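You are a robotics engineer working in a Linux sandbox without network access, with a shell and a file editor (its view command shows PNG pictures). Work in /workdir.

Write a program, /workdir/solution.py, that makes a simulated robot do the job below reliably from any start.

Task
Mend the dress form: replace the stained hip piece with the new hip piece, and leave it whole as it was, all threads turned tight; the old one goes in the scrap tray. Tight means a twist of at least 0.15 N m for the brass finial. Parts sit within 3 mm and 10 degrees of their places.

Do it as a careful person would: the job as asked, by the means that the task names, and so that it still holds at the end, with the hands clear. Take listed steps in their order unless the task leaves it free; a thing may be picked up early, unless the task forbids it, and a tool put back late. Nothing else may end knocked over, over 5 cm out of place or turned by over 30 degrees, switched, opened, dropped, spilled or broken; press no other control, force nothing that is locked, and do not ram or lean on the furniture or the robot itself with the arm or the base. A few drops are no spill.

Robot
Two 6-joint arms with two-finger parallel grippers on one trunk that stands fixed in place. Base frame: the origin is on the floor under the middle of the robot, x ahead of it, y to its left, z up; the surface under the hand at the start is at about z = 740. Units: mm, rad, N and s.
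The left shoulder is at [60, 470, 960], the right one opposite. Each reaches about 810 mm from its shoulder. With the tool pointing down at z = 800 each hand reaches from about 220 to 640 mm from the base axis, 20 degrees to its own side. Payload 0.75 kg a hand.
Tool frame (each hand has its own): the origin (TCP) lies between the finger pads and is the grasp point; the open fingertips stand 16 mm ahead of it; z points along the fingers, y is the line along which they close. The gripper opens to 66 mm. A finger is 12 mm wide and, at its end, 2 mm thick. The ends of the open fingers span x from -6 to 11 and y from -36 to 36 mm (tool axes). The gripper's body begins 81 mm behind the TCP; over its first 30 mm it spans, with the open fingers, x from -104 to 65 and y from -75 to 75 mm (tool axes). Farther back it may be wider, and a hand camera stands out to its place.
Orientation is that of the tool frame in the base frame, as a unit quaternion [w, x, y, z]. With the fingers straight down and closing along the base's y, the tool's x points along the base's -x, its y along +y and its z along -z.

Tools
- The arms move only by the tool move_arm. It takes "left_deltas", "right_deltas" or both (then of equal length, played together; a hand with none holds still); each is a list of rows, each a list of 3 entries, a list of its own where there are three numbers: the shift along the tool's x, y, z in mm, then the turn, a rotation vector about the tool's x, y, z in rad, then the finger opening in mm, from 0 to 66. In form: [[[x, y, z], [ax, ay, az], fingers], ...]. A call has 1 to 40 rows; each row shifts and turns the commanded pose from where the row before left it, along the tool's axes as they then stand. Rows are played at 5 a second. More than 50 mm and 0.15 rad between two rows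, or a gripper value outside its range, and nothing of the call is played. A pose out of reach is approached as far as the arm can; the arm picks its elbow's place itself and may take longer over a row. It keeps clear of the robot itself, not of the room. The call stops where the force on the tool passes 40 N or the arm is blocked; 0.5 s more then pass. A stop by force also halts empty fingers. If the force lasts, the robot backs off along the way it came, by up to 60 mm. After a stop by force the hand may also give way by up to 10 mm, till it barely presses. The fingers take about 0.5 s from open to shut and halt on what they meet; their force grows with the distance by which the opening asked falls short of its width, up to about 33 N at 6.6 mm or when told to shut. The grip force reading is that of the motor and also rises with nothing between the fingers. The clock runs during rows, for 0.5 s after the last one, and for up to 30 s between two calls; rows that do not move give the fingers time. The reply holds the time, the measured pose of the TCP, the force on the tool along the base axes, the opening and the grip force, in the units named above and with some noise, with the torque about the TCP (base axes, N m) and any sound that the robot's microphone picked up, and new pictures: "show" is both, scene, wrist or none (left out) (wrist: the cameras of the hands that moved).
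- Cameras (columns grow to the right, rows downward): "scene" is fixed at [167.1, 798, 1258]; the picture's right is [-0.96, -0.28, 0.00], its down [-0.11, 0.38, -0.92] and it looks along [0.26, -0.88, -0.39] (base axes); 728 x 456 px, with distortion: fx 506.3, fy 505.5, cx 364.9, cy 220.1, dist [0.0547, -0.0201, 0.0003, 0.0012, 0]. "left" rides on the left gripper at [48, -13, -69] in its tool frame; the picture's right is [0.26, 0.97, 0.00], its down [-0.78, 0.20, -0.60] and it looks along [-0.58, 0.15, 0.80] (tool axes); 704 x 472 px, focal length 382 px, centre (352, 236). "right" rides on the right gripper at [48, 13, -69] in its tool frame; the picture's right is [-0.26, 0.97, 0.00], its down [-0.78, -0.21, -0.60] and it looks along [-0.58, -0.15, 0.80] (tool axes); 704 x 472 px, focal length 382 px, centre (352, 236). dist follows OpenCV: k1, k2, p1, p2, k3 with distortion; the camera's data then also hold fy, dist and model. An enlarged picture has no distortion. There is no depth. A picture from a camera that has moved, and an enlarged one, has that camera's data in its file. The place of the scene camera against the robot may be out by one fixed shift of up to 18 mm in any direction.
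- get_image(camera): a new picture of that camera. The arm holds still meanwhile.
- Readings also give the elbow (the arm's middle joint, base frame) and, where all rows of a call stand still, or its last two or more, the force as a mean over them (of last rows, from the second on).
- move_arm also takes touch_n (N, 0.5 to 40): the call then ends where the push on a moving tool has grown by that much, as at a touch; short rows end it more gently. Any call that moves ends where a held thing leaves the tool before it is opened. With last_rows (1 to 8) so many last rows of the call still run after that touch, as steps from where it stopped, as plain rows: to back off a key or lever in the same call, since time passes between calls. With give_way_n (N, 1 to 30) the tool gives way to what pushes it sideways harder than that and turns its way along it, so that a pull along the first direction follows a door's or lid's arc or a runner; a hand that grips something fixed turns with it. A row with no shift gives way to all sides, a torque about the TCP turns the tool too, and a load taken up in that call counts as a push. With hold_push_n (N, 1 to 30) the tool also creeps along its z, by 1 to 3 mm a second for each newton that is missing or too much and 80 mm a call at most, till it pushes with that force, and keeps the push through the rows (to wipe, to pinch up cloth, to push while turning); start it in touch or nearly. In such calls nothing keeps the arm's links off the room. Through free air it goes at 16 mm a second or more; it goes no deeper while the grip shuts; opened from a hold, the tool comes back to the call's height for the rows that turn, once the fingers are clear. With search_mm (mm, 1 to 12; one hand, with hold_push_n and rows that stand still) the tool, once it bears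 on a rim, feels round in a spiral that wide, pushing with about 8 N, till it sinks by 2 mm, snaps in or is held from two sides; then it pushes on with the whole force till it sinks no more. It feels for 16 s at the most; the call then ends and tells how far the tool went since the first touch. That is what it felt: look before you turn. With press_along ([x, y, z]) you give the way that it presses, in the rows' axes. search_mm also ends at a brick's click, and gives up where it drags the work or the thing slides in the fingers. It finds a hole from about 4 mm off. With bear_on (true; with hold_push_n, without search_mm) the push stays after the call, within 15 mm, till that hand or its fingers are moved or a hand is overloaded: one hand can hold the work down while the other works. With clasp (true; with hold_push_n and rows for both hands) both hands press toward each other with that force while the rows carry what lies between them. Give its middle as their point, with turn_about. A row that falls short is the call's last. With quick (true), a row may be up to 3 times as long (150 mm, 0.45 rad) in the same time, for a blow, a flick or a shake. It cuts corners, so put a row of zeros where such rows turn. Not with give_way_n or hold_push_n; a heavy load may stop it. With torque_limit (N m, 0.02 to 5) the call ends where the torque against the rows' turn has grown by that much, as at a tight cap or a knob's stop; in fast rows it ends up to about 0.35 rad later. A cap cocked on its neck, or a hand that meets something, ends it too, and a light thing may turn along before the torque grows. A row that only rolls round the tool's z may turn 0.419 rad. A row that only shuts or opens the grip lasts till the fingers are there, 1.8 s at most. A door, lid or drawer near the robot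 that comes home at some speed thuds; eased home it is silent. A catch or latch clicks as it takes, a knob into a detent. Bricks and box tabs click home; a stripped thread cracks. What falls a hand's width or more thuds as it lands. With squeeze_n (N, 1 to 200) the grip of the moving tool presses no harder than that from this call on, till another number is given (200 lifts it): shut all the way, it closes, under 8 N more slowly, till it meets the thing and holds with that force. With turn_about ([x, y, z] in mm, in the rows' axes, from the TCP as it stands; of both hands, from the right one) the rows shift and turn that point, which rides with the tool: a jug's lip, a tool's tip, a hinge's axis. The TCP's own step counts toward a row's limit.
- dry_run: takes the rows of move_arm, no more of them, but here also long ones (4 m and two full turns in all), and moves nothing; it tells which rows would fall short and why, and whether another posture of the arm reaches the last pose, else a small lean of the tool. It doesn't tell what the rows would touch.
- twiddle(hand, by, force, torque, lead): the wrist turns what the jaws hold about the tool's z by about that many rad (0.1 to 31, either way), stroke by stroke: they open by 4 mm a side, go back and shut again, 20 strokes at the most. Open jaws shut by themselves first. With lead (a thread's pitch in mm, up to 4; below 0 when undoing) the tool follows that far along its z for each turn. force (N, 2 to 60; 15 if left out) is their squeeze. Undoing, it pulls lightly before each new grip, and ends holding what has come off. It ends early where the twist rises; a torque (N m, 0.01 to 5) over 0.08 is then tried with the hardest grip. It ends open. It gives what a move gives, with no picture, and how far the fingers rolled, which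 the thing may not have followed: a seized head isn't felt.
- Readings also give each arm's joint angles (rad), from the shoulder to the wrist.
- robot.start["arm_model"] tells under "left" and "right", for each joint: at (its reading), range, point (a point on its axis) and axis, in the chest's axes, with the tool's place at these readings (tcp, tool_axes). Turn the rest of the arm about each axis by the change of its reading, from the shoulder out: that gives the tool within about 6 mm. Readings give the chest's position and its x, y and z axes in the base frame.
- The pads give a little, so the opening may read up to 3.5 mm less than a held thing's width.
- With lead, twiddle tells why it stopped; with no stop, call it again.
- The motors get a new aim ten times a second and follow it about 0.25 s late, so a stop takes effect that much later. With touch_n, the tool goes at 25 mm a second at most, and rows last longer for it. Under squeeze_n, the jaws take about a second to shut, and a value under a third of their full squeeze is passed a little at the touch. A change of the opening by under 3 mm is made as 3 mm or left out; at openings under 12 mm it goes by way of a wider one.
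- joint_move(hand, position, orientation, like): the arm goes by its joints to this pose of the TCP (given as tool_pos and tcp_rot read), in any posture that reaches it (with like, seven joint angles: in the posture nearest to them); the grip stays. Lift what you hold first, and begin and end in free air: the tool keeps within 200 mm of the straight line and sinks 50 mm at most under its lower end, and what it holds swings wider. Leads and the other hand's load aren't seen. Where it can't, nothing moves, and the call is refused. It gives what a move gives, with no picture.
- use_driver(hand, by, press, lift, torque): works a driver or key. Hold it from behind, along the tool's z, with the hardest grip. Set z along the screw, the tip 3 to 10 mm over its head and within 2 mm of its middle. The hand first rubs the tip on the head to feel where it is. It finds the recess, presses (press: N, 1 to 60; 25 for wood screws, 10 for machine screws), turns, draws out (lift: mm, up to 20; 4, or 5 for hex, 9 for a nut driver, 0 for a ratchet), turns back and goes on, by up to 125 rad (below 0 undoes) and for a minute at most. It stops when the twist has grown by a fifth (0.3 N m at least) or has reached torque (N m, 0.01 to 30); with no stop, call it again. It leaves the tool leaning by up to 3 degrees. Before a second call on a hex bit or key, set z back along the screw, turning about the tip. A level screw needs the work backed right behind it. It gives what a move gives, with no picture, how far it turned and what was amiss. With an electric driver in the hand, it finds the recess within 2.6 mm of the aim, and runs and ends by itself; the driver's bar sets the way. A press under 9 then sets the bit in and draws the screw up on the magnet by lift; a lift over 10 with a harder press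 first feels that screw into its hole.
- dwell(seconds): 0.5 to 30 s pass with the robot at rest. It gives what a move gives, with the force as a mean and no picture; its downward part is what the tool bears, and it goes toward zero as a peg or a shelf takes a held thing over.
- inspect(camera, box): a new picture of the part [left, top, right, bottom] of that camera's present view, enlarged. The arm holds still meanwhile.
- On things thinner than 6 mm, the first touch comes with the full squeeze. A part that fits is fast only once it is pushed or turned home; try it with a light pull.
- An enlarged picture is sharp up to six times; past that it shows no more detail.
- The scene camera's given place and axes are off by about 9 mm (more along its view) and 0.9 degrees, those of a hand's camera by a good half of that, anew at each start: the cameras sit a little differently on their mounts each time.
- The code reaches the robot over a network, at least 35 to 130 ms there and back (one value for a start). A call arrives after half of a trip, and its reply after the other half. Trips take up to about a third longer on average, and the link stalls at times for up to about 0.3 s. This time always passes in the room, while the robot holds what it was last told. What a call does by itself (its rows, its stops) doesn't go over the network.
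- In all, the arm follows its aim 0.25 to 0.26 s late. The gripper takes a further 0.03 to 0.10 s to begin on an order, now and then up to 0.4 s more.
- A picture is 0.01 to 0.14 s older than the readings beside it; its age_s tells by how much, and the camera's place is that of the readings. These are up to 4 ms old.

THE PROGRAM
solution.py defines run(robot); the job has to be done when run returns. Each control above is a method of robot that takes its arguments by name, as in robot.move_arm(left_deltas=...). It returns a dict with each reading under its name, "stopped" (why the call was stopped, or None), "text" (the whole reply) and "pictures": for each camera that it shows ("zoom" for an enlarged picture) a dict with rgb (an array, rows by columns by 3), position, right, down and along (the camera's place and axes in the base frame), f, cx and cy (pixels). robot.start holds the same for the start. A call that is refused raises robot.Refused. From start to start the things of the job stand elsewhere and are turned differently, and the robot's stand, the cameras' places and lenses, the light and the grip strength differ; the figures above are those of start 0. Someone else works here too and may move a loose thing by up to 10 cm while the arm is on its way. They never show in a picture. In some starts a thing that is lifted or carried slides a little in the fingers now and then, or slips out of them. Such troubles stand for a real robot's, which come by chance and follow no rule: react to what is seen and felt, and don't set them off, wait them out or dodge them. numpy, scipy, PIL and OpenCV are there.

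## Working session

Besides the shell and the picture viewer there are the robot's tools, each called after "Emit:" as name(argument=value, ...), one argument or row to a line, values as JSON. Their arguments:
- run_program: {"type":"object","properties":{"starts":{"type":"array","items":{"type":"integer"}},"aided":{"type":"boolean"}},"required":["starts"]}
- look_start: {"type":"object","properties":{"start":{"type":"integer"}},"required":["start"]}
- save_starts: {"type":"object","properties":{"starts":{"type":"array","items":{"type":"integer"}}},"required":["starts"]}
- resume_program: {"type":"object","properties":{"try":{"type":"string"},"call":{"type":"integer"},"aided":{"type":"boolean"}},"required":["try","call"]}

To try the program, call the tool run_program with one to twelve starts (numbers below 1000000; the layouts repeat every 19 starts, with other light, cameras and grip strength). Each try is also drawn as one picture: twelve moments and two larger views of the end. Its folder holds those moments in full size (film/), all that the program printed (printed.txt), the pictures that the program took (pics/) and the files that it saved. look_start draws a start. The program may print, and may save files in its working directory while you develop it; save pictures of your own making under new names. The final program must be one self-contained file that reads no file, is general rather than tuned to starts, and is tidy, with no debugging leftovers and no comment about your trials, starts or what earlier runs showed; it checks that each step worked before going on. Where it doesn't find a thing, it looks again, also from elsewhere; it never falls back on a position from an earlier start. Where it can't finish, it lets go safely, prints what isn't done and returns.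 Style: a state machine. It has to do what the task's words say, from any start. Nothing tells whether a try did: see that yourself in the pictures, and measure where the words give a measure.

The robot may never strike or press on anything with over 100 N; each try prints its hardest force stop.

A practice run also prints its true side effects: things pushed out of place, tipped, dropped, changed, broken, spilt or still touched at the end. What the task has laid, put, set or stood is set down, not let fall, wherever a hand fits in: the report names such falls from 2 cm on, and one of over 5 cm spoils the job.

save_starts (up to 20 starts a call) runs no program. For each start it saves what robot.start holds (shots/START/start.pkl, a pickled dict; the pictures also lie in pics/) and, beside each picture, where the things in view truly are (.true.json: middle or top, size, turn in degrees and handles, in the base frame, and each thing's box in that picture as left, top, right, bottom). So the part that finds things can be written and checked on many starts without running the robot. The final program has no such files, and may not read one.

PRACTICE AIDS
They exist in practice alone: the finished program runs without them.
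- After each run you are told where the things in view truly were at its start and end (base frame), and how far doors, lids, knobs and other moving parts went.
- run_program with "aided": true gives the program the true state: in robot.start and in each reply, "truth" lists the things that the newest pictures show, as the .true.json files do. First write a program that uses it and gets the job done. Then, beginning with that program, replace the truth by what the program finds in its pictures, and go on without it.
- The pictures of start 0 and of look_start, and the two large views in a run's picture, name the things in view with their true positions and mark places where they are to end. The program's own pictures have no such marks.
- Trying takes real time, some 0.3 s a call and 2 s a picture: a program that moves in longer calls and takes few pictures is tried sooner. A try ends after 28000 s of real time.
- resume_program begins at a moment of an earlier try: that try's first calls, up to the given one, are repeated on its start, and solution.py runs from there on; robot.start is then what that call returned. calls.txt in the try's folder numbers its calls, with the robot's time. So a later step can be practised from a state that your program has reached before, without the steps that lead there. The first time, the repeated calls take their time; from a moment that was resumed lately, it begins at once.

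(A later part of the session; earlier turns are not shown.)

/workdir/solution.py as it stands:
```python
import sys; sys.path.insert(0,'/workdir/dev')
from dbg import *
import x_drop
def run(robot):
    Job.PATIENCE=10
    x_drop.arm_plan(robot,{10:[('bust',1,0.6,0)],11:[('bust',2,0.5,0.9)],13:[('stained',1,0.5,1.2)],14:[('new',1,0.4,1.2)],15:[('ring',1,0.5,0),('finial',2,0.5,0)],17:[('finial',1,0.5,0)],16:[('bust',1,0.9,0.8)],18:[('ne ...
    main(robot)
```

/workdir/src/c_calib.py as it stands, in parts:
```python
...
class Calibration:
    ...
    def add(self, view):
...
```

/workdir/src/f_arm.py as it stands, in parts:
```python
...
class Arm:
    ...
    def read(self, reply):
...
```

```bash
cd /workdir; cat src/e_plan.py src/f_arm.py; cat dev/dbg.py dev/x_drop.py
```

```text
# ------------------------------------------------------- clearance and paths

BENCH = box((-400, 175), (-900, 900), (0, 835))
LINK_RADIUS, PEDESTAL_RADIUS = 42.0, 85.0
JOINT_LEVERS = np.array([450.0, 450.0, 400.0, 130.0, 220.0, 110.0])


def padded(points, pad):
    return np.c_[points, np.full(len(points), pad)]


def pedestal_and_upper_arm(chain, q):
    return np.r_[padded(np.linspace(chain.shoulder - 110 * UP, chain.shoulder - 30 * UP, 3), PEDESTAL_RADIUS),
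                 padded(np.linspace(chain.shoulder, chain.links(q)[0], 10), LINK_RADIUS)]


def arm_points(chain, q, opening):
    """An arm as an obstacle."""
    elbow, wrist, _, _ = chain.links(q + chain.faults[:6])
    return np.r_[pedestal_and_upper_arm(chain, q + chain.faults[:6]), padded(np.linspace(elbow, wrist, 12), LINK_RADIUS),
                 padded(chain.true_pose(q)(thinned(hand_shape(round(opening), True).skin, 18.0)), 10.0)]


class Space:
    """What an arm has to keep clear of: the table, the robot's bench and points that are padded to balls."""

    FAR, MARGIN, ALTITUDE = 60.0, 25.0, 105.0  # on its way the hand stays that high, over any loose part
    HOUSING_MARGIN = 4.0
    FINGER_LEEWAY = 5.0  # the fingertips may come that much nearer to the table

    def __init__(self, chain, floor, balls):
        self.chain, self.floor = chain, floor
        self.points, self.pads = balls[:, :3], balls[:, 3]

    def clearance(self, q, opening, load=None):
        """The least gap round the arm, and round a load whose pose is given in tool axes."""
        tool, hand = self.chain.true_pose(q), hand_shape(round(opening), True)
        elbow, wrist, _, _ = self.chain.links(q + self.chain.faults[:6])
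        own = pedestal_and_upper_arm(self.chain, q)
        points = tool.inv()(np.r_[self.points, own[:, :3]])
        near = np.linalg.norm(points - hand.middle, axis=1) < hand.radius + 2 * self.FAR
        points, pads = points[near], np.r_[self.pads, own[:, 3]][near]
        gaps = [self.FAR, BENCH.distance(np.linspace(elbow, wrist, 6)).min() - LINK_RADIUS,
                (from_segment(self.points, elbow, wrist) - self.pads).min(initial=np.inf) - LINK_RADIUS]
        for k, solid in enumerate(hand.solids):
            margin, leeway = (0.0, self.FINGER_LEEWAY) if k < 2 else (self.HOUSING_MARGIN, 0.0)
            gaps += [self._above_ground(tool(solid.corners)) + leeway - margin,
                     (solid.distance(points) - pads).min(initial=np.inf) - margin]
        if load:
            near = np.linalg.norm(points - load.middle, axis=1) < load.shape.radius + 2 * self.FAR
            gaps += [self._above_ground((tool @ load.pose)(load.shape.corners)),
                     (load.distance(points[near]) - pads[near]).min(initial=np.inf)]
        return min(gaps)

    def _above_ground(self, corners):
        return min(corners[:, 2].min() - self.floor, BENCH.distance(corners).min())

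    def blocks(self, eye, target):
        return (from_segment(self.points, eye, target) < self.pads + 4).any()

    def route(self, start, goal, opening, load=None):
        """Joint waypoints that lead freely from start to goal, if need be narrowly; None where none are found."""
        return self._route(start, goal, opening, load, 1.0) or self._route(start, goal, opening, load, 0.4)

    def _route(self, start, goal, opening, load, care):
        def room(q):
            tool = self.chain.true_pose(q)
            corners = [tool(hand_shape(round(opening), True).corners)] + ([tool(load.corners)] if load else [])
            return np.array([self.clearance(q, opening, load), min(c[:, 2].min() for c in corners) - TABLE_Z])

        def free(q):
            near_ends = [gaps + care ** 2 * np.array([0.12, 0.2]) * travel(q, end) for end, gaps in ends]
            return (room(q) >= np.min([(care * self.MARGIN, self.ALTITUDE), *near_ends], axis=0)).all()

        @functools.lru_cache(maxsize=None)
        def joined(i, j):
            steps = np.linspace(nodes[i], nodes[j], int(travel(nodes[i], nodes[j]) / 25 / care) + 3)[1:-1]
            return all(free(q) for k in (2, 0, 3, 1) for q in steps[k::4])

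        nodes = [start, goal]
        ends = [(end, room(end) - 2.0) for end in nodes]
        for more in self._detours(start, goal):
            nodes += [q for q in more if within_limits(q) and free(q)]
            costs = np.array([[travel(a, b) + 60 for b in nodes] for a in nodes])
            for _ in range(60):
                before = sparse.csgraph.dijkstra(costs, indices=1, return_predecessors=True)[1]
                if before[0] < 0:
                    break
                way = [0]
                while way[-1] != 1:
                    way.append(before[way[-1]])
                blocked = next((leg for leg in zip(way, way[1:]) if not joined(*sorted(leg))), None)
                if blocked is None:
                    return [nodes[i] for i in way[1:]]
                costs[blocked] = costs[blocked[::-1]] = 0
        return None

    def _detours(self, start, goal):
        """Batches of waypoints, from the obvious to the random."""
        yield []
        chain, dice = self.chain, np.random.default_rng(0)
        ends = [(chain.true_pose(q), q) for q in (start, goal)]
        yield [chain.joints_for([pose.backed(back).raised(rise)], chain.bend(q))[0] for pose, q in ends
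               for back, rise in ((0, 50), (50, 0), (0, 130), (70, 110), (0, 240), (90, 260))]
        for _ in range(3):
            yield [start + share * (goal - start) + dice.normal([0, -0.7, -0.25, 0, 0, 0], 0.85) * scatter
                   for share, scatter in [(0, 0.2), (1, 0.2)] * 4 + [(dice.random(), 0.42) for _ in range(16)]]


def travel(a, b):
    """About how far the hand goes between two sets of joint angles, in mm."""
    return np.linalg.norm((b - a) * JOINT_LEVERS)


def between(a, b, step):
    """Poses on the straight line after a up to b, about so many mm apart."""
    way = a.to(b)
    count = int(max(np.linalg.norm(way[:3]), 150 * np.linalg.norm(way[3:])) / step) + 1
    steps = np.outer(np.arange(1, count + 1) / count, way)
    return [Pose(p, R) for p, R in zip(a.p + steps[:, :3], rot_exp(steps[:, 3:]) @ a.R)]


def trace(chain, poses, start, margin=0.02):
    """Joint path through poses that lie close together; None where there is none."""
    path = chain.joints_for(poses, chain.bend(start))
    smooth = (np.abs(np.diff([start, *path], axis=0)) < 0.8).all()
    return list(path) if smooth and within_limits(path, margin).all() else None


def eased(a, b, chain, pace=1.0):
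    """Steps from a to b in joint space that start and end gently."""
    _, _, p, R = chain.links(np.linspace(a, b, 9))
    shift = np.linalg.norm(np.diff(p, axis=0), axis=1).max() / 40
    turn = np.linalg.norm(rot_log(R[1:] @ R[:-1].transpose(0, 2, 1)), axis=1).max() / 0.13
    count = int(max(8 * shift, 8 * turn, np.abs(b - a).max() / 0.25) / pace) + 1
    speeds = np.r_[0.5, np.ones(count - 1), 0.45, 0.15] if count > 1 else np.array([0.75, 0.25])
    return list(a + np.outer(np.cumsum(speeds) / speeds.sum(), b - a))


# ------------------------------------------------------------------- arms

class Trouble(Exception):
    """A step did not work out."""


class OutOfReach(Trouble):
    """The robot could not follow the rows."""


OPEN = 66.0
STILL = ([0.0, 0.0, 0.0], [0.0, 0.0, 0.0])
JOINT_SETS = np.array(list(itertools.product((False, True), repeat=6)))


class Arm:
    """Moves one arm by its joints, making up for sag and friction.

    The robot keeps a commanded pose that can't be read. It is reckoned as the pose of the
    joint angles `command`, moved by `drift`; a Kalman filter finds the drift and the friction.
    """

    JITTER, POSE_JITTER = 0.002, np.array([0.5, 0.5, 1.0, 0.003, 0.003, 0.003])

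    def __init__(self, rig, hand):
        self.rig, self.hand = rig, hand
        self.chain = Chain(hand, rig.robot.start)
        self.jaws = OPEN
        self.held, self.carry = None, Pose()
        self.friction = np.ones(6)
        self.doubt = np.diag([0.0] * 6 + [0.25 ** 2] * 6)
        self.read(rig.robot.start)
        self.forget_command()

    @property
    def tool(self):
        return self.chain.true_pose(self.q)

    @property
    def load(self):
        """What the hand holds, in tool axes."""
        return self.held and self.held.at(self.carry)

    def hold(self, body):
        """From now on the body rides with the tool, as it lies now."""
        self.held, self.carry = body, self.tool.inv() @ body.pose

    def read(self, reply):
        chain, hand = self.chain, self.hand
        coarse = np.delete(reply[hand + "_joint angles"], 2) * chain.signs
        picture = reply["pictures"].get(hand)
        if picture:
            R = nearest_rotation(np.transpose([picture[k] for k in ("right", "down", "along")])) @ chain.mount.R.T
        else:
            R = Rotation.from_quat(np.roll(reply[hand + "_tcp_rot"], -1)).as_matrix()
        noise = np.array([0.1] * 3 + [0.0003 if picture else 0.0007] * 3)
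        J = chain.jacobian(coarse) / noise[:, None]
        miss = chain.read_pose(coarse).to(Pose(reply[hand + "_tool_pos"], R)) / noise
        self.q = coarse + np.linalg.solve(J.T @ J + np.eye(6) / 0.0007 ** 2, J.T @ miss)
        self.opening = reply[hand + "_opening"]
        self.twist = self.tool.R[:, 2] @ reply[hand + "_wrist_torque"]
        if self.held:
            self.held.pose = self.tool @ self.carry

    def forget_command(self):
        self.command, self.drift = self.q - self.chain.sag(self.q), Pose()
        self.doubt[:6] = self.doubt[:, :6] = 0.0
        self.add_doubt(5 * self.POSE_JITTER)

    def add_doubt(self, at_tool):
        to_origin = lever(-self.tool.p)
        self.doubt[:6, :6] += (to_origin * at_tool ** 2) @ to_origin.T

    def learn(self, wanted, sense, distance):
        """Corrects drift and friction by where the joints came to rest after a move through free air."""
        J, trail = self.chain.jacobian(wanted), self.chain.stiction(wanted)
        miss = J @ (self.q - wanted)
        self.add_doubt((0.08 + distance / 2000) * self.POSE_JITTER + 0.05 * np.abs(miss))
        slope = np.c_[lever(self.tool.p), -J * sense * trail]
        noise = np.diag(self.POSE_JITTER ** 2) + (J * (self.JITTER ** 2 + ((1 - np.abs(sense)) * trail) ** 2)) @ J.T
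        gain = self.doubt @ slope.T @ np.linalg.inv(slope @ self.doubt @ slope.T + noise)
        change = gain @ miss
        self.doubt -= gain @ slope @ self.doubt
        self.drift = Pose().nudged(change[:6]) @ self.drift
        self.friction = np.clip(self.friction + change[6:], 0.3, 2.5)

    def aim_for(self, q, sense=0.0, push=np.zeros(3)):
        """The command that brings the joints to q, each in its sense, and lets the tool push with a force."""
        strain = 1e-3 * JOINT_GIVE * (push @ self.chain.jacobian(q)[:3])
        return q - self.chain.sag(q) + strain + sense * self.friction * self.chain.stiction(q)

    def rows(self, aims):
        rows = []
        for goal in aims:
            for count in range(int(np.abs(goal - self.command).max() / 0.4) + 1, 60):
                poses = [self.chain.read_pose(q) for q in np.linspace(self.command, goal, count + 1)]
                poses[0] = self.drift @ poses[0]
                steps = [(a.R.T @ (b.p - a.p), rot_log(a.R.T @ b.R)) for a, b in zip(poses, poses[1:])]
                if all(np.linalg.norm(shift) < 48 and np.linalg.norm(turn) < 0.145 for shift, turn in steps):
                    break
            rows += [[shift.round(4).tolist(), turn.round(6).tolist(), self.jaws] for shift, turn in steps]
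            self.command, self.drift = goal, Pose()
        return rows

    def play(self, rows, show=False, **options):
        for first in range(0, len(rows), 40):
            reply = self.rig.robot.move_arm(show="wrist" if show and first + 40 >= len(rows) else "none",
                                            **{self.hand + "_deltas": rows[first:first + 40]}, **options)
            self.rig.note(reply)
            short = any("out of reach" in key for key in reply)
            if reply["stopped"] or short:
                for arm in self.rig.arms:
                    arm.forget_command()
                if reply["stopped"]:
                    raise Trouble(f"the {self.hand} arm {reply['stopped']}")
                raise OutOfReach(f"the {self.hand} arm fell short of its aim")

    def follow(self, path, free=True, relax=True, show=False, push=np.zeros(3)):
        """Goes along a joint path; relaxed at its end, the joints don't creep on."""
        senses = np.clip(np.diff([self.q, *path], axis=0) * len(path) / 0.004, -1, 1)
        last_stretch = path[-1] - (self.q if len(path) < 4 else path[-4])
        distance = sum(travel(a, b) for a, b in zip([self.q, *path], path))
        aims = [self.aim_for(q, sense, push) for q, sense in zip(path, senses)]
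        self.play(self.rows(aims + [aims[-1], self.aim_for(path[-1], 0.0, push)] * relax), show)
        if np.abs(self.q - path[-1]).max() > 0.25:
            self.forget_command()
        elif free:
            self.learn(path[-1], senses[-1] * (np.abs(last_stretch) > 0.003), distance)

    def line(self, goal, step):
        """Joint path along a straight line of the tool."""
        path = trace(self.chain, between(self.tool, goal, step), self.q)
        if path is None:
            raise Trouble(f"the {self.hand} arm can't follow its line")
        return path

    def glide(self, goal, step=6.0, **options):
        self.follow(self.line(goal, step), **options)

    def correction(self, goal, focus, weights):
        """Joint angles nearer to a pose, with as few joints moved as is worth their jitter."""
        tool = self.tool
        J = self.chain.jacobian(self.q)
        J[:3] += np.cross(J[3:].T, tool.R @ focus).T
        J = J * weights[:, None]
        miss = np.r_[goal(focus) - tool(focus), tool.to(goal)[3:]] * weights
        steps = np.linalg.solve((J.T @ J) * JOINT_SETS[:, :, None] * JOINT_SETS[:, None] + 25 * np.eye(6),
                                ((miss @ J) * JOINT_SETS)[..., None])[..., 0]
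        jitter = JOINT_SETS @ (J ** 2).sum(0) * self.JITTER ** 2
        return self.q + steps[np.argmin(((steps @ J.T - miss) ** 2).sum(1) + jitter)], np.linalg.norm(miss)

    def settle(self, goal, within=0.8, focus=np.zeros(3), weights=np.array([1, 1, 1, 22, 22, 22.0]), tries=5):
        """Creeps onto a pose in free air, judged at a point of the tool; returns the miss that is left."""
        for _ in range(tries):
            q, miss = self.correction(goal, focus, weights)
            if miss < within or np.array_equal(q, self.q):
                return miss
            self.nudge(q)
        return self.correction(goal, focus, weights)[1]

    def nudge(self, q, free=True, steps=1):
        start, sense = self.q, np.sign(q - self.q)
        aims = [self.aim_for(on_way, sense) for on_way in np.linspace(start, q, steps + 1)[1:]]
        self.play(self.rows(aims + [aims[-1], self.aim_for(q)]))
        if free:
            self.learn(q, sense, travel(start, q))

    def relax(self):
        """Stops pressing on whatever the tool has met."""
        self.play(self.rows([self.aim_for(self.q)]))

    def set_jaws(self, opening, **options):
        self.jaws = float(opening)
        self.play([[*STILL, self.jaws]], **options)

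    def look(self):
        if self.hand not in self.rig.reply["pictures"]:
            self.play([[*STILL, self.jaws]], show=True)
        return View(self.rig.reply["pictures"][self.hand], [self, self.rig.other(self)])

    def close_up(self, points):
        """A picture that is enlarged round these points."""
        plain = self.rig.robot.start["pictures"][self.hand]
        size = np.array(plain["rgb"].shape[1::-1], float)
        x = self.chain.camera_pose(self.q).inv()(points).reshape(-1, 3)
        uv = np.clip(plain["f"] * x[:, :2] / np.maximum(x[:, 2:], 1.0) + size / 2, 0, size)
        half = size / 2 * np.clip((np.ptp(uv, axis=0) / size).max(), 1 / 6, 0.98)
        middle = np.clip((uv.min(0) + uv.max(0)) / 2, half, size - half)
        edges = [int(round(edge)) for edge in np.r_[middle - half, middle + half]]
        picture = self.rig.robot.inspect(camera=self.hand, box=edges)["pictures"]["zoom"]
        return View(picture, [self, self.rig.other(self)])


class Rig:
    """Both arms and the link to the robot."""

    def __init__(self, robot):
        self.robot, self.reply = robot, robot.start
        self.arms = [Arm(self, hand) for hand in HANDS]

    def other(self, arm):
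        return self.arms[1 - self.arms.index(arm)]

    def note(self, reply):
        self.reply = reply
        for arm in self.arms:
            arm.read(reply)
"development logging: wraps the program's classes"
import sys; sys.path.insert(0,'/workdir/dev')
import lib, pickle, time, os
from lib import *
LOG=open('log.txt','w',buffering=1)
G=dict(rig=None,T={},n=0,calls=0)
def log(*a): print(f"{G['rig'].reply['time_s'] if G['rig'] else 0:6.1f}",*a,file=LOG)
lib.log=log
def wrapm(cls,name,fn):
    old=getattr(cls,name)
    setattr(cls,name,lambda s,*a,**k: fn(old,s,*a,**k))
def _init(old,s,robot):
    class W:
        def __getattr__(w,k):
            f=getattr(robot,k)
            if not callable(f) or k=='Refused': return f
            def g(*a,**kw): G['calls']+=1;return f(*a,**kw)
            return g
    old(s,W());G['rig']=s
wrapm(Rig,'__init__',_init)
def _note(old,s,r):
    old(s,r)
    for t in r.get('truth',[]): G['T'][t['name']]=t
    if r['stopped']: log('STOP',r['stopped'])
    if any('out of reach' in k for k in r): log('SHORT',[(k,r[k]) for k in r if 'out of reach' in k])
wrapm(Rig,'note',_note)
def d6(a,b): d=a.to(b);return np.r_[d[:3],np.degrees(d[3:])].round(1)
def ps(p): return f"{p.p.round(1)} yaw{np.degrees(p.yaw()):.0f} tilt{p.tilt():.1f}"
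def draw(v,bodies,others=(),size=520):
    S=[Sighting(b,v,[o for o in list(bodies)+list(others) if o is not b],1.0) for b in bodies]
    im=v.rgb[...,::-1].copy();im=(255*(im/255.)**0.8).astype(np.uint8)
    for b,s in zip(bodies,S):
        votes=s.pull(b.pose,v.camera,0.2)[4]
        for u,k in zip(s.uv,votes): cv2.circle(im,tuple((u*16).astype(int)),20,(0,255,0) if k>0.4 else (0,0,255),-1,cv2.LINE_AA,4)
    return im
os.makedirs('f',exist_ok=True)
def _fit(old,s,spreads,views,others=(),reach=6.0,*a,**k):
    old(s,spreads,views,others,reach,*a,**k);G['n']+=1
    log(f"  fit#{G['n']}",len(views),' | '.join(f"{b.name} s{s.score(b):.2f} n{int(s._count[i].sum())} d{d6(b.pose,s.pose(b))}" for i,b in enumerate(s.bodies)))
    if len(views)<=4:
        B=[b.at(s.pose(b)) for b in s.bodies]
        cv2.imwrite(f"f/{G['n']:03d}.jpg",np.hstack([draw(v.nudged(d),B,others) for v,d in zip(views,s.state[len(B):])]),[1,80])
        if G.get('keep'):
            W=[copy.copy(v) for v in views]
            for w in W: w._tones={};w.hands=[Body(h.name,None,h.pose) for h in w.hands];w.rgb=cv2.imencode('.jpg',w.rgb,[1,97])[1]
            pickle.dump(dict(views=W,bodies=[(b.name,b.pose,s.pose(b),spreads[b],b.shape.height) for b in s.bodies],others=[(b.name,b.pose) for b in others],T=dict(G['T'])),open(f"f/{G['n']:03d}.pkl",'wb'))
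wrapm(Fit,'__init__',_fit)
def _go(old,s,arm,q,**k):
    t=time.time();old(s,arm,q,**k);log('  go',arm.hand,q.round(2),'err',d6(arm.tool,arm.chain.true_pose(q))[:3])
wrapm(Scene,'go',_go)
def _solve(old,s,g):
    t=time.time();n=old(s,g);log('calib',n,f'{time.time()-t:.0f}s');return n
wrapm(Calibration,'solve',_solve)
def _settle(old,s,goal,*a,**k):
    c=G['calls'];b=d6(s.tool,goal);m=old(s,goal,*a,**k);log('  settle',s.hand,b,'->',d6(s.tool,goal),f"miss {m:.1f} n{G['calls']-c}");return m
wrapm(Arm,'settle',_settle)
def _glide(old,s,goal,*a,**k):
    old(s,goal,*a,**k);log('  glide',s.hand,goal.p.round(0),'left',d6(s.tool,goal),'F',s.rig.reply[s.hand+'_force'])
wrapm(Arm,'glide',_glide)
def _jaws(old,s,o,**k):
    old(s,o,**k);log('  jaws',s.hand,o,k,s.opening)
wrapm(Arm,'set_jaws',_jaws)
def truth(): return '; '.join(f"{k[:14]} {t['centre']} {t['yaw']} {t['tilt']}" for k,t in G['T'].items() if 'centre' in t and 'leaf' not in k)
def dump(sc,name,J=None,state='decide'):
    pickle.dump(dict(state=state,time=sc.rig.reply['time_s'],pos=[sc.rig.reply[h+'_tool_pos'] for h in HANDS],tight=J and J.tight,grip=J and J.hands.grip,missing=J and [b.name for b in J.missing],poses={b.name:b.pose for b in sc.bodies},floor=sc.floor,top=sc.table_top,stack={b.name:z for b,z in sc.stack.items()},T=G['T'],calls=G['calls'],
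        arms=[dict(faults=a.chain.faults,q=a.q,command=a.command,friction=a.friction,doubt=a.doubt,drift=a.drift,jaws=a.jaws,held=a.held and a.held.name,carry=a.carry) for a in sc.rig.arms],
        start={k:v if k!='pictures' else {h:dict(p,rgb=np.zeros(p['rgb'].shape[:2]+(0,),np.uint8)) for h,p in v.items()} for k,v in sc.rig.robot.start.items()}),open(name,'wb'))

def _state(name):
    def w(old,s):
        G['job']=s;log(f"== {name} call {G['calls']}",s.part.name if s.part and name in('take','put') else '');log('   T',truth())
        if name in('decide','recover','put') and s.explored: dump(s.scene,f"s{G['calls']}.pkl",s,name)
        try: return old(s)
        except Exception as e: log('!!',repr(e));raise
    wrapm(Job,name,w)
for n in 'explore decide unscrew take put tighten inspect recover'.split(): _state(n)
def _way(old,s,*a):
    t=time.time();w=old(s,*a);log(f'  way {w.arm.hand} dip{w.grip.dip} az{heading((w.place@w.grip.pose).R@[-1,0,1]):.0f} cost{w.cost:.0f}',ps(w.place),f'{time.time()-t:.0f}s');return w
wrapm(Reach,'way_to_take',_way);wrapm(Reach,'way_to_put',_way)
def _meas(old,s,*a):
    old(s,*a);log(f'  height {s.height:.2f} stand',ps(s.scene.stand.pose),[(G['T'].get(k,{}).get('centre'),G['T'].get(k,{}).get('yaw')) for k in('dress form stand','brass finial')])
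wrapm(Wrench,'measure',_meas)
def _swing(old,s,az,**k):
    old(s,az,**k)
    if s.arm.jaws==0: log(f'  swing {az:.0f} twist {s.arm.twist:.2f} open {s.arm.opening} off',d6(s.arm.tool,s.pose(az))[:3],'F',s.scene.rig.reply[s.arm.hand+'_force'],'H',s.helper.tool.p.round(1),s.scene.rig.reply[s.helper.hand+'_force'])
wrapm(Wrench,'swing',_swing)
def resume(robot,path):
    D=pickle.load(open(path,'rb'))
    class W:
        def __getattr__(s,k): return getattr(robot,k)
    w=W();w.start=D['start']
    J=Job(w);sc=J.scene;by={b.name:b for b in sc.bodies}
    for b in sc.bodies: b.pose=D['poses'][b.name]
    sc.floor=D['floor'];sc.table_top=D.get('top',([260,-500],[900,500]));sc.stack={by[n]:z for n,z in D['stack'].items()};G['T']=D['T'];G['calls']=D['calls']
    for a,d in zip(J.rig.arms,D['arms']):
        a.chain.faults=d['faults'];a.q=d['q'];a.command=d['command'];a.friction=d['friction'];a.doubt=d['doubt'];a.drift=d['drift'];a.jaws=d['jaws'];a.held=d['held'] and by[d['held']];a.carry=d['carry']
    J.explored=True;J.tight=D['tight'];J.hands.grip=D['grip'];J.missing=[by[n] for n in D['missing']]
    J.rig.note(J.rig.robot.dwell(seconds=0.5))
    J.state=State[D.get('state','decide').upper()]
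    return J

SERVO=open('servo.pkl','wb')
def _play(old,s,rows,*a,**k):
    q0=s.q
    old(s,rows,*a,**k);r=s.rig.reply
    pickle.dump(dict(hand=s.hand,t=r['time_s'],q0=q0,q=s.q,command=s.command,F=r[s.hand+'_force'],M=r[s.hand+'_wrist_torque'],held=bool(s.held),jaws=s.jaws,n=len(rows),tag=G.get('tag'),friction=s.friction),SERVO);SERVO.flush();G['tag']=None
wrapm(Arm,'play',_play)
def _follow(old,s,path,free=True,relax=True,**k):
    G['tag']=('follow',np.array([s.q,*path])[-5:],free,relax);return old(s,path,free,relax,**k)
wrapm(Arm,'follow',_follow)
def _nudge(old,s,q,*a,**k):
    G['tag']=('nudge',np.array([s.q,q]),True,True);return old(s,q,*a,**k)
wrapm(Arm,'nudge',_nudge)
def main(robot,path=None):
    try:
        if robot.start['time_s']>0:
            if path is None:
                for f in sorted(glob.glob('/workdir/runs/*/s[0-9]*.pkl'),reverse=True):
                    D=pickle.load(open(f,'rb'))
                    if abs(D.get('time',-9)-robot.start['time_s'])<1.0 and np.abs(np.array(D['pos'])-[robot.start[h+'_tool_pos'] for h in HANDS]).max()<1.5: path=f;break
            log('resume',path);J=resume(robot,path);J.run(J.state)
        else: Job(robot).run()
    finally: log('END',truth())
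"practice only: lets a carried part fall once, to try the recovery"
from dbg import *
PLAN={}
def arm_plan(robot,table):
    t=[t for t in robot.start.get('truth',[]) if 'stand' in t['name']]
    PLAN['table']=table;PLAN['n']={}
def _go(old,s,arm,q,**k):
    if arm.held and 'todo' not in PLAN:
        x=G['T']['dress form stand']['centre'];key=min(PLAN['xy'],key=lambda k:np.hypot(*np.subtract(PLAN['xy'][k],x[:2])))
        PLAN['todo']=list(PLAN['table'].get(key,[]));log('drops',key,PLAN['todo'])
    if arm.held:
        n=PLAN['n'][arm.held.name]=PLAN['n'].get(arm.held.name,0)+1
        for d in PLAN['todo']:
            name,nth,share,tilt=d
            if name in arm.held.name and n==nth:
                PLAN['todo'].remove(d);way=s.route(arm,q)
                path=[q for a,b in zip([arm.q,*way],way) for q in eased(a,b,arm.chain,0.6)]
                path=path[:max(1,int(share*len(path)))];arm.follow(path)
                if tilt: arm.follow([arm.q+[0,0,0,0,0,tilt*k/5] for k in range(1,6)])
                log('DROP',arm.held.name,ps(arm.held.pose));print('(forced drop)',arm.held.name)
                arm.set_jaws(66);arm.rig.note(arm.rig.robot.dwell(seconds=1.0));arm.set_jaws(0)
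                raise Trouble('forced drop')
    return old(s,arm,q,**k)
wrapm(Scene,'go',_go)
PLAN['xy']={k:pickle.load(open(f'/workdir/dev/cal_{k}.pkl','rb'))['truth']['dress form stand']['centre'][:2] for k in range(19)}
```

```bash
cd /workdir; cp solution.py dev/stub_drop.py; cat > dev/build.sh <<'E'
#!/bin/bash
# builds the self-contained solution.py
cd /workdir; cat src/*.py > solution.py
python3 - <<'P'
import ast,re,collections
s=open('/workdir/solution.py').read();t=ast.parse(s)
words=collections.Counter(re.findall(r'[A-Za-z_][A-Za-z_0-9]*',s))
names=set()
for n in ast.walk(t):
    if isinstance(n,(ast.FunctionDef,ast.ClassDef)): names.add(n.name)
    elif isinstance(n,ast.Name) and isinstance(n.ctx,ast.Store): names.add(n.id)
    elif isinstance(n,ast.Attribute) and isinstance(n.ctx,ast.Store): names.add(n.attr)
    elif isinstance(n,ast.alias): names.add(n.asname or n.name)
    elif isinstance(n,ast.arg): names.add(n.arg)
print('used once:',sorted(n for n in names if words[n]==1))
print('long:',[(i+1,len(l)) for i,l in enumerate(s.split('\n')) if len(l)>120])
print(len(s.split('\n')),'lines')
P
E
chmod +x dev/build.sh; dev/build.sh; cat src/c_calib.py src/d_fit.py
```

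```text
used once: ['__call__', '__enter__', '__exit__', '__lt__', '__matmul__', 'decide', 'recover']
long: [(836, 125), (888, 121), (938, 121), (1345, 122), (1350, 126), (1537, 129), (1736, 121), (1754, 122), (2225, 123), (2264, 121)]
2442 lines


# ------------------------------------------------- pictures and calibration

class View:
    """One picture of the first arm's camera, with the joint readings that belong to it."""

    def __init__(self, picture, arms):
        self.arms = [(arm.chain, arm.q, round(arm.opening)) for arm in arms]
        self.chain, self.q, _ = self.arms[0]
        self.rgb = np.ascontiguousarray(picture["rgb"], np.uint8)
        self.f = float(picture["f"])
        self.centre = np.array([picture["cx"], picture["cy"]], float) - 0.5
        self.size = np.array(self.rgb.shape[1::-1])
        self._tones = {}
        self.update()

    def update(self):
        self.camera = self.chain.camera_pose(self.q)
        self.hands = [Body("hand", hand_shape(opening, chain is not self.chain), chain.true_pose(q))
                      for chain, q, opening in self.arms]

    def nudged(self, nudge):
        view = copy.copy(self)
        view.camera = self.camera.nudged(nudge)
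        return view

    def tones(self, blur):
        """Log brightness and two colour differences, blurred by so many pixels."""
        level = int(np.log2(max(blur, 1.0)) * 2)
        if level not in self._tones:
            r, g, b = np.log(self.rgb.astype(np.float32) + 16).transpose(2, 0, 1)
            tones = np.dstack([0.3 * r + 0.5 * g + 0.2 * b, 1.5 * (r - g), 0.75 * (r + g) - 1.5 * b])
            self._tones[level] = cv2.GaussianBlur(tones, (0, 0), 0.5 * 2 ** (level / 2))
        return self._tones[level]

    def sample(self, uv, blur):
        flat = uv.reshape(-1, uv.shape[-2], 2).astype(np.float32)
        values = cv2.remap(self.tones(blur), flat, None, cv2.INTER_LINEAR, borderMode=cv2.BORDER_REPLICATE)
        return values.reshape(*uv.shape[:-1], 3)

    def project(self, points):
        x = (np.asarray(points, float) - self.camera.p) @ self.camera.R
        return self.f * x[..., :2] / np.maximum(x[..., 2:], 1.0) + self.centre

    def depth(self, points):
        return (np.asarray(points, float) - self.camera.p) @ self.camera.R[:, 2]

    def rays(self, uv):
        x = (np.asarray(uv, float) - self.centre) / self.f
        return unit(np.concatenate([x, np.ones_like(x[..., :1])], -1) @ self.camera.R.T)

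    def on_level(self, uv, z):
        """Where the rays of these pixels meet the level z."""
        d = self.rays(uv)
        return self.camera.p + d * (z - self.camera.p[2]) / np.minimum(d[..., 2:], -1e-3)

    def shows(self, uv, margin=0):
        return ((uv >= margin) & (uv <= self.size - 1 - margin)).all(-1)


class Calibration:
    """Bundle adjustment that finds the faults of both arms from the still surroundings."""

    PIXEL_NOISE = 0.35
    POSE_NOISE = np.array([0.15] * 3 + [0.0003] * 3)

    def __init__(self, chains):
        self.chains, self.views, self.features = list(chains), [], []
        self.sift = cv2.SIFT_create(2500, contrastThreshold=0.008, enable_precise_upscale=True)
        self.candidates = {}

    def add(self, view):
        grey = cv2.GaussianBlur(cv2.cvtColor(view.rgb, cv2.COLOR_RGB2GRAY), (0, 0), 0.7)
        keys, descriptors = self.sift.detectAndCompute(grey, None)
        if len(keys) < 30:
            return
        descriptors = np.sqrt(descriptors / np.maximum(descriptors.sum(1, keepdims=True), 1e-6))
        pixels = np.array([k.pt for k in keys])
        for i, (earlier_pixels, earlier) in enumerate(self.features):
            alike = earlier @ descriptors.T
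            best = alike.argmax(1)
            gaps = np.sqrt(np.maximum(2 - 2 * np.partition(alike, -2, axis=1)[:, -2:], 1e-9))
            ratio = gaps[:, 1] / gaps[:, 0]
            moved = np.linalg.norm(pixels[best] - earlier_pixels, axis=1) > 3
            own = np.flatnonzero((ratio < 0.85) & moved & (alike.argmax(0)[best] == np.arange(len(best))))
            self.candidates[i, len(self.views)] = own, best[own], ratio[own]
        self.views.append(view)
        self.features.append((pixels, descriptors))

    def solve(self, gates):
        """Narrows the gate (px) for matches step by step; returns the fewest sightings that an arm's faults rest on."""
        for gate in gates:
            counts = self._adjust(*self._tracks(gate), widest=min(gate, 30.0))
        return min(counts)

    @staticmethod
    def _slopes(pose_of, chain, q):
        here = pose_of(q)
        return np.transpose([here.to(pose_of(q, chain.faults + step)) * 1e3
                             for step in np.diag(FAULT_SPREAD) * 1e-3])

    def _pair(self, i, j, gate):
        """The matches of two views that agree with their geometry."""
        a, b, ratio = self.candidates[i, j]
        first, second = self.views[i], self.views[j]
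        ray_a, ray_b = first.rays(self.features[i][0][a]), second.rays(self.features[j][0][b])
        base = unit(second.camera.p - first.camera.p)
        miss = first.f * np.abs((unit(np.cross(base, ray_a)) * ray_b).sum(1))
        keep = (miss < gate) & (ray_a @ base > ray_b @ base - 0.01) & (ratio < (0.75 if gate > 20 else 0.85))
        return (a[keep], b[keep]) if keep.sum() >= 8 else ((), ())

    def _tracks(self, gate):
        """Sightings of points seen more than once: view number, point number, pixel."""
        counts = [len(uv) for uv, _ in self.features]
        first = np.r_[0, np.cumsum(counts)]
        links = np.array([(first[i] + a, first[j] + b) for i, j in self.candidates
                          for a, b in zip(*self._pair(i, j, gate))], int).reshape(-1, 2)
        graph = sparse.coo_matrix((np.ones(len(links)), links.T), shape=(first[-1],) * 2)
        label = sparse.csgraph.connected_components(graph, directed=False)[1]
        view = np.repeat(np.arange(len(counts)), counts)
        length = np.bincount(label)
        distinct = np.bincount(np.unique(label * len(counts) + view) // len(counts))
        keep = ((length > 1) & (length == distinct))[label]
        pixels = np.concatenate([uv for uv, _ in self.features])
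        return view[keep], np.unique(label[keep], return_inverse=True)[1], pixels[keep]

    def _triangulate(self, view, point, uv):
        rays = np.zeros((len(uv), 3))
        for i, v in enumerate(self.views):
            rays[view == i] = v.rays(uv[view == i])
        eyes = np.array([v.camera.p for v in self.views])[view]
        across = 1.0005 * np.eye(3) - rays[:, :, None] * rays[:, None, :]
        A, b = np.zeros((point.max() + 1, 3, 3)), np.zeros((point.max() + 1, 3, 1))
        np.add.at(A, point, across)
        np.add.at(b, point, across @ (eyes + 600 * rays)[..., None])
        return np.linalg.solve(A, b)[..., 0]

    def _adjust(self, view, point, uv, widest):
        if len(view) < 50:
            return [0] * len(self.chains)
        views, n = self.views, len(FAULT_SPREAD)
        shared = n * len(self.chains)
        X = self._triangulate(view, point, uv)
        state = np.r_[np.concatenate([c.faults / FAULT_SPREAD for c in self.chains]), np.zeros(6 * len(views))]
        f, centre = views[0].f, views[0].centre

        def spread_out(blocks, index, count):
            width = blocks.shape[2]
            return sparse.bsr_matrix((blocks, index, np.arange(len(index) + 1)),
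                                     shape=(2 * len(index), width * count)).tocsr()

        for step in range(12):
            lever = np.c_[np.zeros((6 * len(views), shared)), np.diag(np.tile(self.POSE_NOISE, len(views)))]
            for i, v in enumerate(views):
                k = n * self.chains.index(v.chain)
                lever[6 * i:6 * i + 6, k:k + n] = self._slopes(v.chain.camera_pose, v.chain, v.q)
            cameras = [v.camera.nudged(d * self.POSE_NOISE) for v, d in zip(views, state[shared:].reshape(-1, 6))]
            R = np.array([c.R for c in cameras])[view]
            sight = X[point] - np.array([c.p for c in cameras])[view]
            x = np.einsum("nji,nj->ni", R, sight)
            z = np.maximum(x[:, 2:], 40.0)
            error = f * x[:, :2] / z + centre - uv
            miss = np.linalg.norm(error, axis=1)
            weight = (x[:, 2] > 40) / np.hypot(1, miss / max(0.6, widest * 0.75 ** step)) / self.PIXEL_NOISE
            lens = np.concatenate([np.tile(np.eye(2), (len(x), 1, 1)), -(x[:, :2] / z)[..., None]], 2)
            by_point = (f * weight[:, None] / z)[..., None] * lens @ R.transpose(0, 2, 1)
            by_camera = np.concatenate([-by_point, by_point @ cross_matrices(sight)], 2)
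            Jc, Jx = spread_out(by_camera, view, len(views)), spread_out(by_point, point, len(X))
            Hx = np.tile(1e-5 * np.eye(3), (len(X), 1, 1))
            np.add.at(Hx, point, by_point.transpose(0, 2, 1) @ by_point)
            Hx_inv = sparse.bsr_matrix((np.linalg.inv(Hx), np.arange(len(X)), np.arange(len(X) + 1))).tocsr()
            e, W = (error * weight[:, None]).ravel(), Jc.T @ Jx
            H = lever.T @ (Jc.T @ Jc - W @ Hx_inv @ W.T).toarray() @ lever + np.eye(len(state))
            change = -np.linalg.solve(H, lever.T @ (Jc.T @ e - W @ (Hx_inv @ (Jx.T @ e))) + state)
            X -= (Hx_inv @ (Jx.T @ e + W.T @ (lever @ change))).reshape(-1, 3)
            state += change
            for k, chain in enumerate(self.chains):
                chain.faults = state[k * n:k * n + n] * FAULT_SPREAD
            for v in views:
                v.update()
        owner = np.array([self.chains.index(v.chain) for v in views])[view]
        return [int(np.count_nonzero((miss < 1.0) & (owner == k))) for k in range(len(self.chains))]


# ------------------------------------------------- fitting shapes to pictures

EDGE_CONTRAST = 0.07


class Sighting:
    """The marks of one body in one view, with the edges found beside them."""

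    CHOICES = 3

    def __init__(self, body, view, others, reach):
        self.view = view
        marks = body.shape.contour(body.pose.inv()(view.camera.p))
        places = body.pose(marks[:, :3])
        seen = view.shows(view.project(places), 2) & (view.depth(places) > 25)
        for other in others:
            seen[seen] = ~other.hides(places[seen], view.camera.p, 0.35)
        for hand in view.hands:
            seen[seen] = ~hand.hides(places[seen], view.camera.p, -0.6)
        self.marks, places = marks[seen], places[seen]
        self.uv = view.project(places)
        way = view.project(places + 0.1 * self.marks[:, 3:6] @ body.pose.R.T) - self.uv
        self.normals = unit(way) @ [[0, 1], [-1, 0]]
        self.scale = view.f / np.median(view.depth(places)) if seen.any() else 1.0
        self.offsets, self.strengths = np.zeros((2, len(places), self.CHOICES))
        if seen.any():
            self._find_edges(max(reach * self.scale, 3.0))

    def _find_edges(self, reach):
        step = max(0.5, reach / 20, 0.05 * self.scale)
        blur = max(0.8, 1.5 * step) / step
        half_line = max(1.8, 0.9 * self.scale) / step
        pad = int(3 * blur + half_line) + 1
        across = np.arange(-int(reach / step) - pad, int(reach / step) + pad + 1) * step
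        along = np.linspace(-1, 1, 5) * max(1.5, 0.5 * self.scale)
        tangents = self.normals @ [[0, -1], [1, 0]]
        at = (self.uv[:, None, None] + along[:, None, None] * tangents[:, None, None]
              + across[:, None] * self.normals[:, None, None])
        patches = self.view.sample(at, step)
        profile = ndimage.gaussian_filter1d(patches.mean(1), blur, axis=1, mode="nearest")
        slope = np.linalg.norm(np.gradient(profile, axis=1), axis=2) * 2.5 * blur
        askew = np.linalg.norm(ndimage.gaussian_filter1d(patches[:, -1] - patches[:, 0], blur, axis=1), axis=2)
        light = profile[..., 0]
        sides = [ndimage.shift(light, (0, d), order=1, mode="nearest") for d in (-half_line, half_line)]
        dark = (sides[0] + sides[1]) / 2 - light - 0.3 * np.abs(sides[0] - sides[1])
        response = np.where(self.marks[:, 6:] > 0, 1.5 * dark, slope)
        before, here, after = (response[:, pad + d:len(across) - pad + d] for d in (-1, 0, 1))
        contrast = np.maximum(here - 0.5 * askew[:, pad:-pad], 0) * ((here > before) & (here >= after))
        best = np.argsort(-contrast, axis=1)[:, :self.CHOICES]
        before, here, after, contrast = (np.take_along_axis(a, best, 1) for a in (before, here, after, contrast))
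        fraction = np.clip(0.5 * (after - before) / np.maximum(2 * here - before - after, 1e-6), -0.5, 0.5)
        self.offsets = across[pad + best] + fraction * step
        self.strengths = contrast ** 2 / (contrast ** 2 + EDGE_CONTRAST ** 2)

    def pull(self, pose, camera, spread):
        """For each mark: how far off its edge lies (px), how sure that is, and the slopes by a nudge."""
        places = pose(self.marks[:, :3])
        x = camera.inv()(places)
        uv = self.view.f * x[:, :2] / x[:, 2:] + self.view.centre
        gaps = self.offsets - ((uv - self.uv) * self.normals).sum(1)[:, None]
        sigma = np.hypot(0.6, spread * self.scale)
        votes = self.strengths * np.exp(-0.5 * (gaps / sigma) ** 2)
        total = votes.sum(1)
        by_x = np.c_[self.normals, -(self.normals * x[:, :2]).sum(1) / x[:, 2]] * self.view.f / x[:, 2:]
        gap = (votes * gaps).sum(1) / np.maximum(total, 1e-9)
        return gap, total / (total + 0.25) / (2 * sigma) ** 2, places, by_x @ camera.R.T, votes.max(1)


class Fit:
    """Moves bodies, and each view a little, until the bodies' marks lie on edges in the pictures.

    Each body comes with the spread (mm, rad; base axes) of its pose as it is given.
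    """

    VIEW_SPREAD, FEW_MARKS = np.array([0.7] * 3 + [0.001] * 3), 30

    def __init__(self, spreads, views, others=(), reach=6.0, view_spread=1.0):
        self.bodies, self.views, self.others = list(spreads), list(views), list(others)
        self.pairs = list(itertools.product(range(len(self.bodies)), range(len(self.views))))
        self.spread = np.concatenate([*spreads.values(), *[self.VIEW_SPREAD * view_spread] * len(views)])
        self.state = np.zeros((len(self.bodies) + len(self.views), 6))
        self.cameras = [v.camera for v in views]
        while True:
            self._descend(reach)
            if reach < 1.0:
                break
            reach *= 0.42

    def pose(self, body):
        nudge = self.state[self.bodies.index(body)]
        turned = rot_exp(nudge[3:]) @ body.pose.R
        return Pose(body.middle + nudge[:3] - turned @ body.shape.middle, turned)

    def score(self, body):
        """The share of the body's visible marks that lie on an edge."""
        return self._support[self.bodies.index(body)].sum() / max(self._count[self.bodies.index(body)].sum(), self.FEW_MARKS)

    def in_sight(self, body):
        return self._count[self.bodies.index(body)].sum() >= self.FEW_MARKS

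    def _descend(self, reach):
        count = len(self.bodies)
        placed = [b.at(self.pose(b)) for b in self.bodies]
        views = [v.nudged(d) for v, d in zip(self.views, self.state[count:])]
        self.sightings = [Sighting(placed[i], views[k], placed[:i] + placed[i + 1:] + self.others, reach)
                          for i, k in self.pairs]
        self._support, self._count = np.zeros((2, count, len(views)))
        for spread in np.geomspace(reach / 2, reach / 5, 6):
            H, g = np.diag(self.spread ** -2.0), -self.state.ravel() / self.spread ** 2
            poses = [self.pose(b) for b in self.bodies]
            cameras = [v.camera.nudged(d) for v, d in zip(self.views, self.state[count:])]
            for (i, k), sighting in zip(self.pairs, self.sightings):
                gap, weight, places, slope, votes = sighting.pull(poses[i], cameras[k], max(spread, 0.15))
                J = np.c_[slope, np.cross(places - poses[i](self.bodies[i].shape.middle), slope),
                          -slope, -np.cross(places - cameras[k].p, slope)]
                index = np.r_[6 * i:6 * i + 6, 6 * (count + k):6 * (count + k) + 6]
                H[np.ix_(index, index)] += (J.T * weight) @ J
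                g[index] += J.T @ (weight * gap)
                self._support[i, k], self._count[i, k] = votes.sum(), len(votes)
            self.state += 1.3 * np.linalg.solve(H, g).reshape(-1, 6)


def spread(shift, rise, tilt, yaw):
    """How well a pose is known: mm sideways, mm in height, degrees of tilt and of yaw."""
    return np.r_[shift, shift, rise, np.radians([tilt, tilt, yaw])] + 1e-6


def edge_evidence(view, reach, level, others):
    """For eight directions, how far each pixel speaks for or against an edge within reach; zero where hidden."""
    dx, dy = (cv2.Sobel(view.tones(1.5), -1, *order) * 0.4 for order in ((1, 0), (0, 1)))
    xx, xy, yy = (dx * dx).sum(2), (dx * dy).sum(2), (dy * dy).sum(2)
    strength, twice = (xx + yy) / (xx + yy + (1.3 * EDGE_CONTRAST) ** 2), np.arctan2(2 * xy, xx - yy)
    disc = cv2.getStructuringElement(cv2.MORPH_ELLIPSE, (2 * int(np.clip(reach, 1, 15)) + 1,) * 2)
    maps = np.array([cv2.dilate(strength * np.maximum(np.cos(twice - k * np.pi / 4), 0) ** 3, disc) for k in range(8)])
    maps = np.array([cv2.blur(m, disc.shape) for m in maps - 0.15 - 0.8 * maps.mean(0)])
    cells = np.mgrid[4:view.size[0]:8, 4:view.size[1]:8].T
    ground = view.on_level(cells.reshape(-1, 2), level)
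    hidden = np.any([b.hides(ground, view.camera.p, -2.0) for b in (*view.hands, *others)], axis=0)
    shown = 1 - cv2.dilate(hidden.reshape(cells.shape[:2]).astype(np.float32), None)
    return maps * cv2.resize(shown, tuple(view.size))


def scan(shape, attitudes, area, views, others, count=3):
    """The poses, among the attitudes shifted all over an area (low and high x, y), that the edges speak for most."""
    step = float(np.clip(shape.radius / 11, 2.0, 14.0))
    grid = np.mgrid[area[0][0]:area[1][0]:step, area[0][1]:area[1][1]:step, 0:1][..., 0].transpose(1, 2, 0)
    width, level = max(int(110 / step), 20), attitudes[0](shape.middle)[2]
    tiles = [np.s_[i:i + width, j:j + width] for i in range(0, len(grid), width) for j in range(0, grid.shape[1], width)]
    total = np.zeros((len(attitudes), *grid.shape[:2]), np.float32)
    for view in views:
        camera = view.camera
        distance = np.linalg.norm(view.on_level(view.centre, level) - camera.p)
        maps = edge_evidence(view, 0.7 * step * view.f / min(distance, 600), level, others)
        maps = np.pad(maps, ((0, 0), (1, 1), (0, 0))).reshape(-1, view.size[0])
        for tile in tiles:
            places = grid[tile].reshape(-1, 3)
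            middles = places + level * UP
            if not (view.shows(view.project(middles), -shape.radius / 2) & (view.depth(middles) > 50)).any():
                continue
            shifts = (places @ camera.R).astype(np.float32).T[:, :, None]
            for k, attitude in enumerate(attitudes):
                marks = shape.sketch(tuple(np.round(5 * unit((camera.p - middles.mean(0)) @ attitude.R))))
                local = camera.inv() @ attitude
                x, tangents = local(marks[:, :3]), marks[:, 3:6] @ local.R.T
                normals = np.cross(x + shifts.mean(1).T, tangents)
                layer = np.round(np.arctan2(normals[:, 1], normals[:, 0]) * 8 / np.pi) % 8
                u, v, depth = shifts + x.T[:, None].astype(np.float32)
                scale = view.f / np.maximum(depth, 30)
                row = np.clip(v * scale + np.float32(view.centre[1] + 1), 0, int(view.size[1]) + 1)
                found = cv2.remap(maps, u * scale + np.float32(view.centre[0]),
                                  row + (layer * (view.size[1] + 2)).astype(np.float32), cv2.INTER_NEAREST)
                total[k][tile] += found.mean(1).reshape(grid[tile].shape[:2])
    best = total.max(0)
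    peaks = np.argwhere((best == ndimage.maximum_filter(best, 7)) & (best > 0.6 * best.max()))
    peaks = sorted(map(tuple, peaks), key=lambda peak: -best[peak])[:count]
    return [attitudes[total[:, i, j].argmax()].shifted(grid[i, j]) for i, j in peaks]
```

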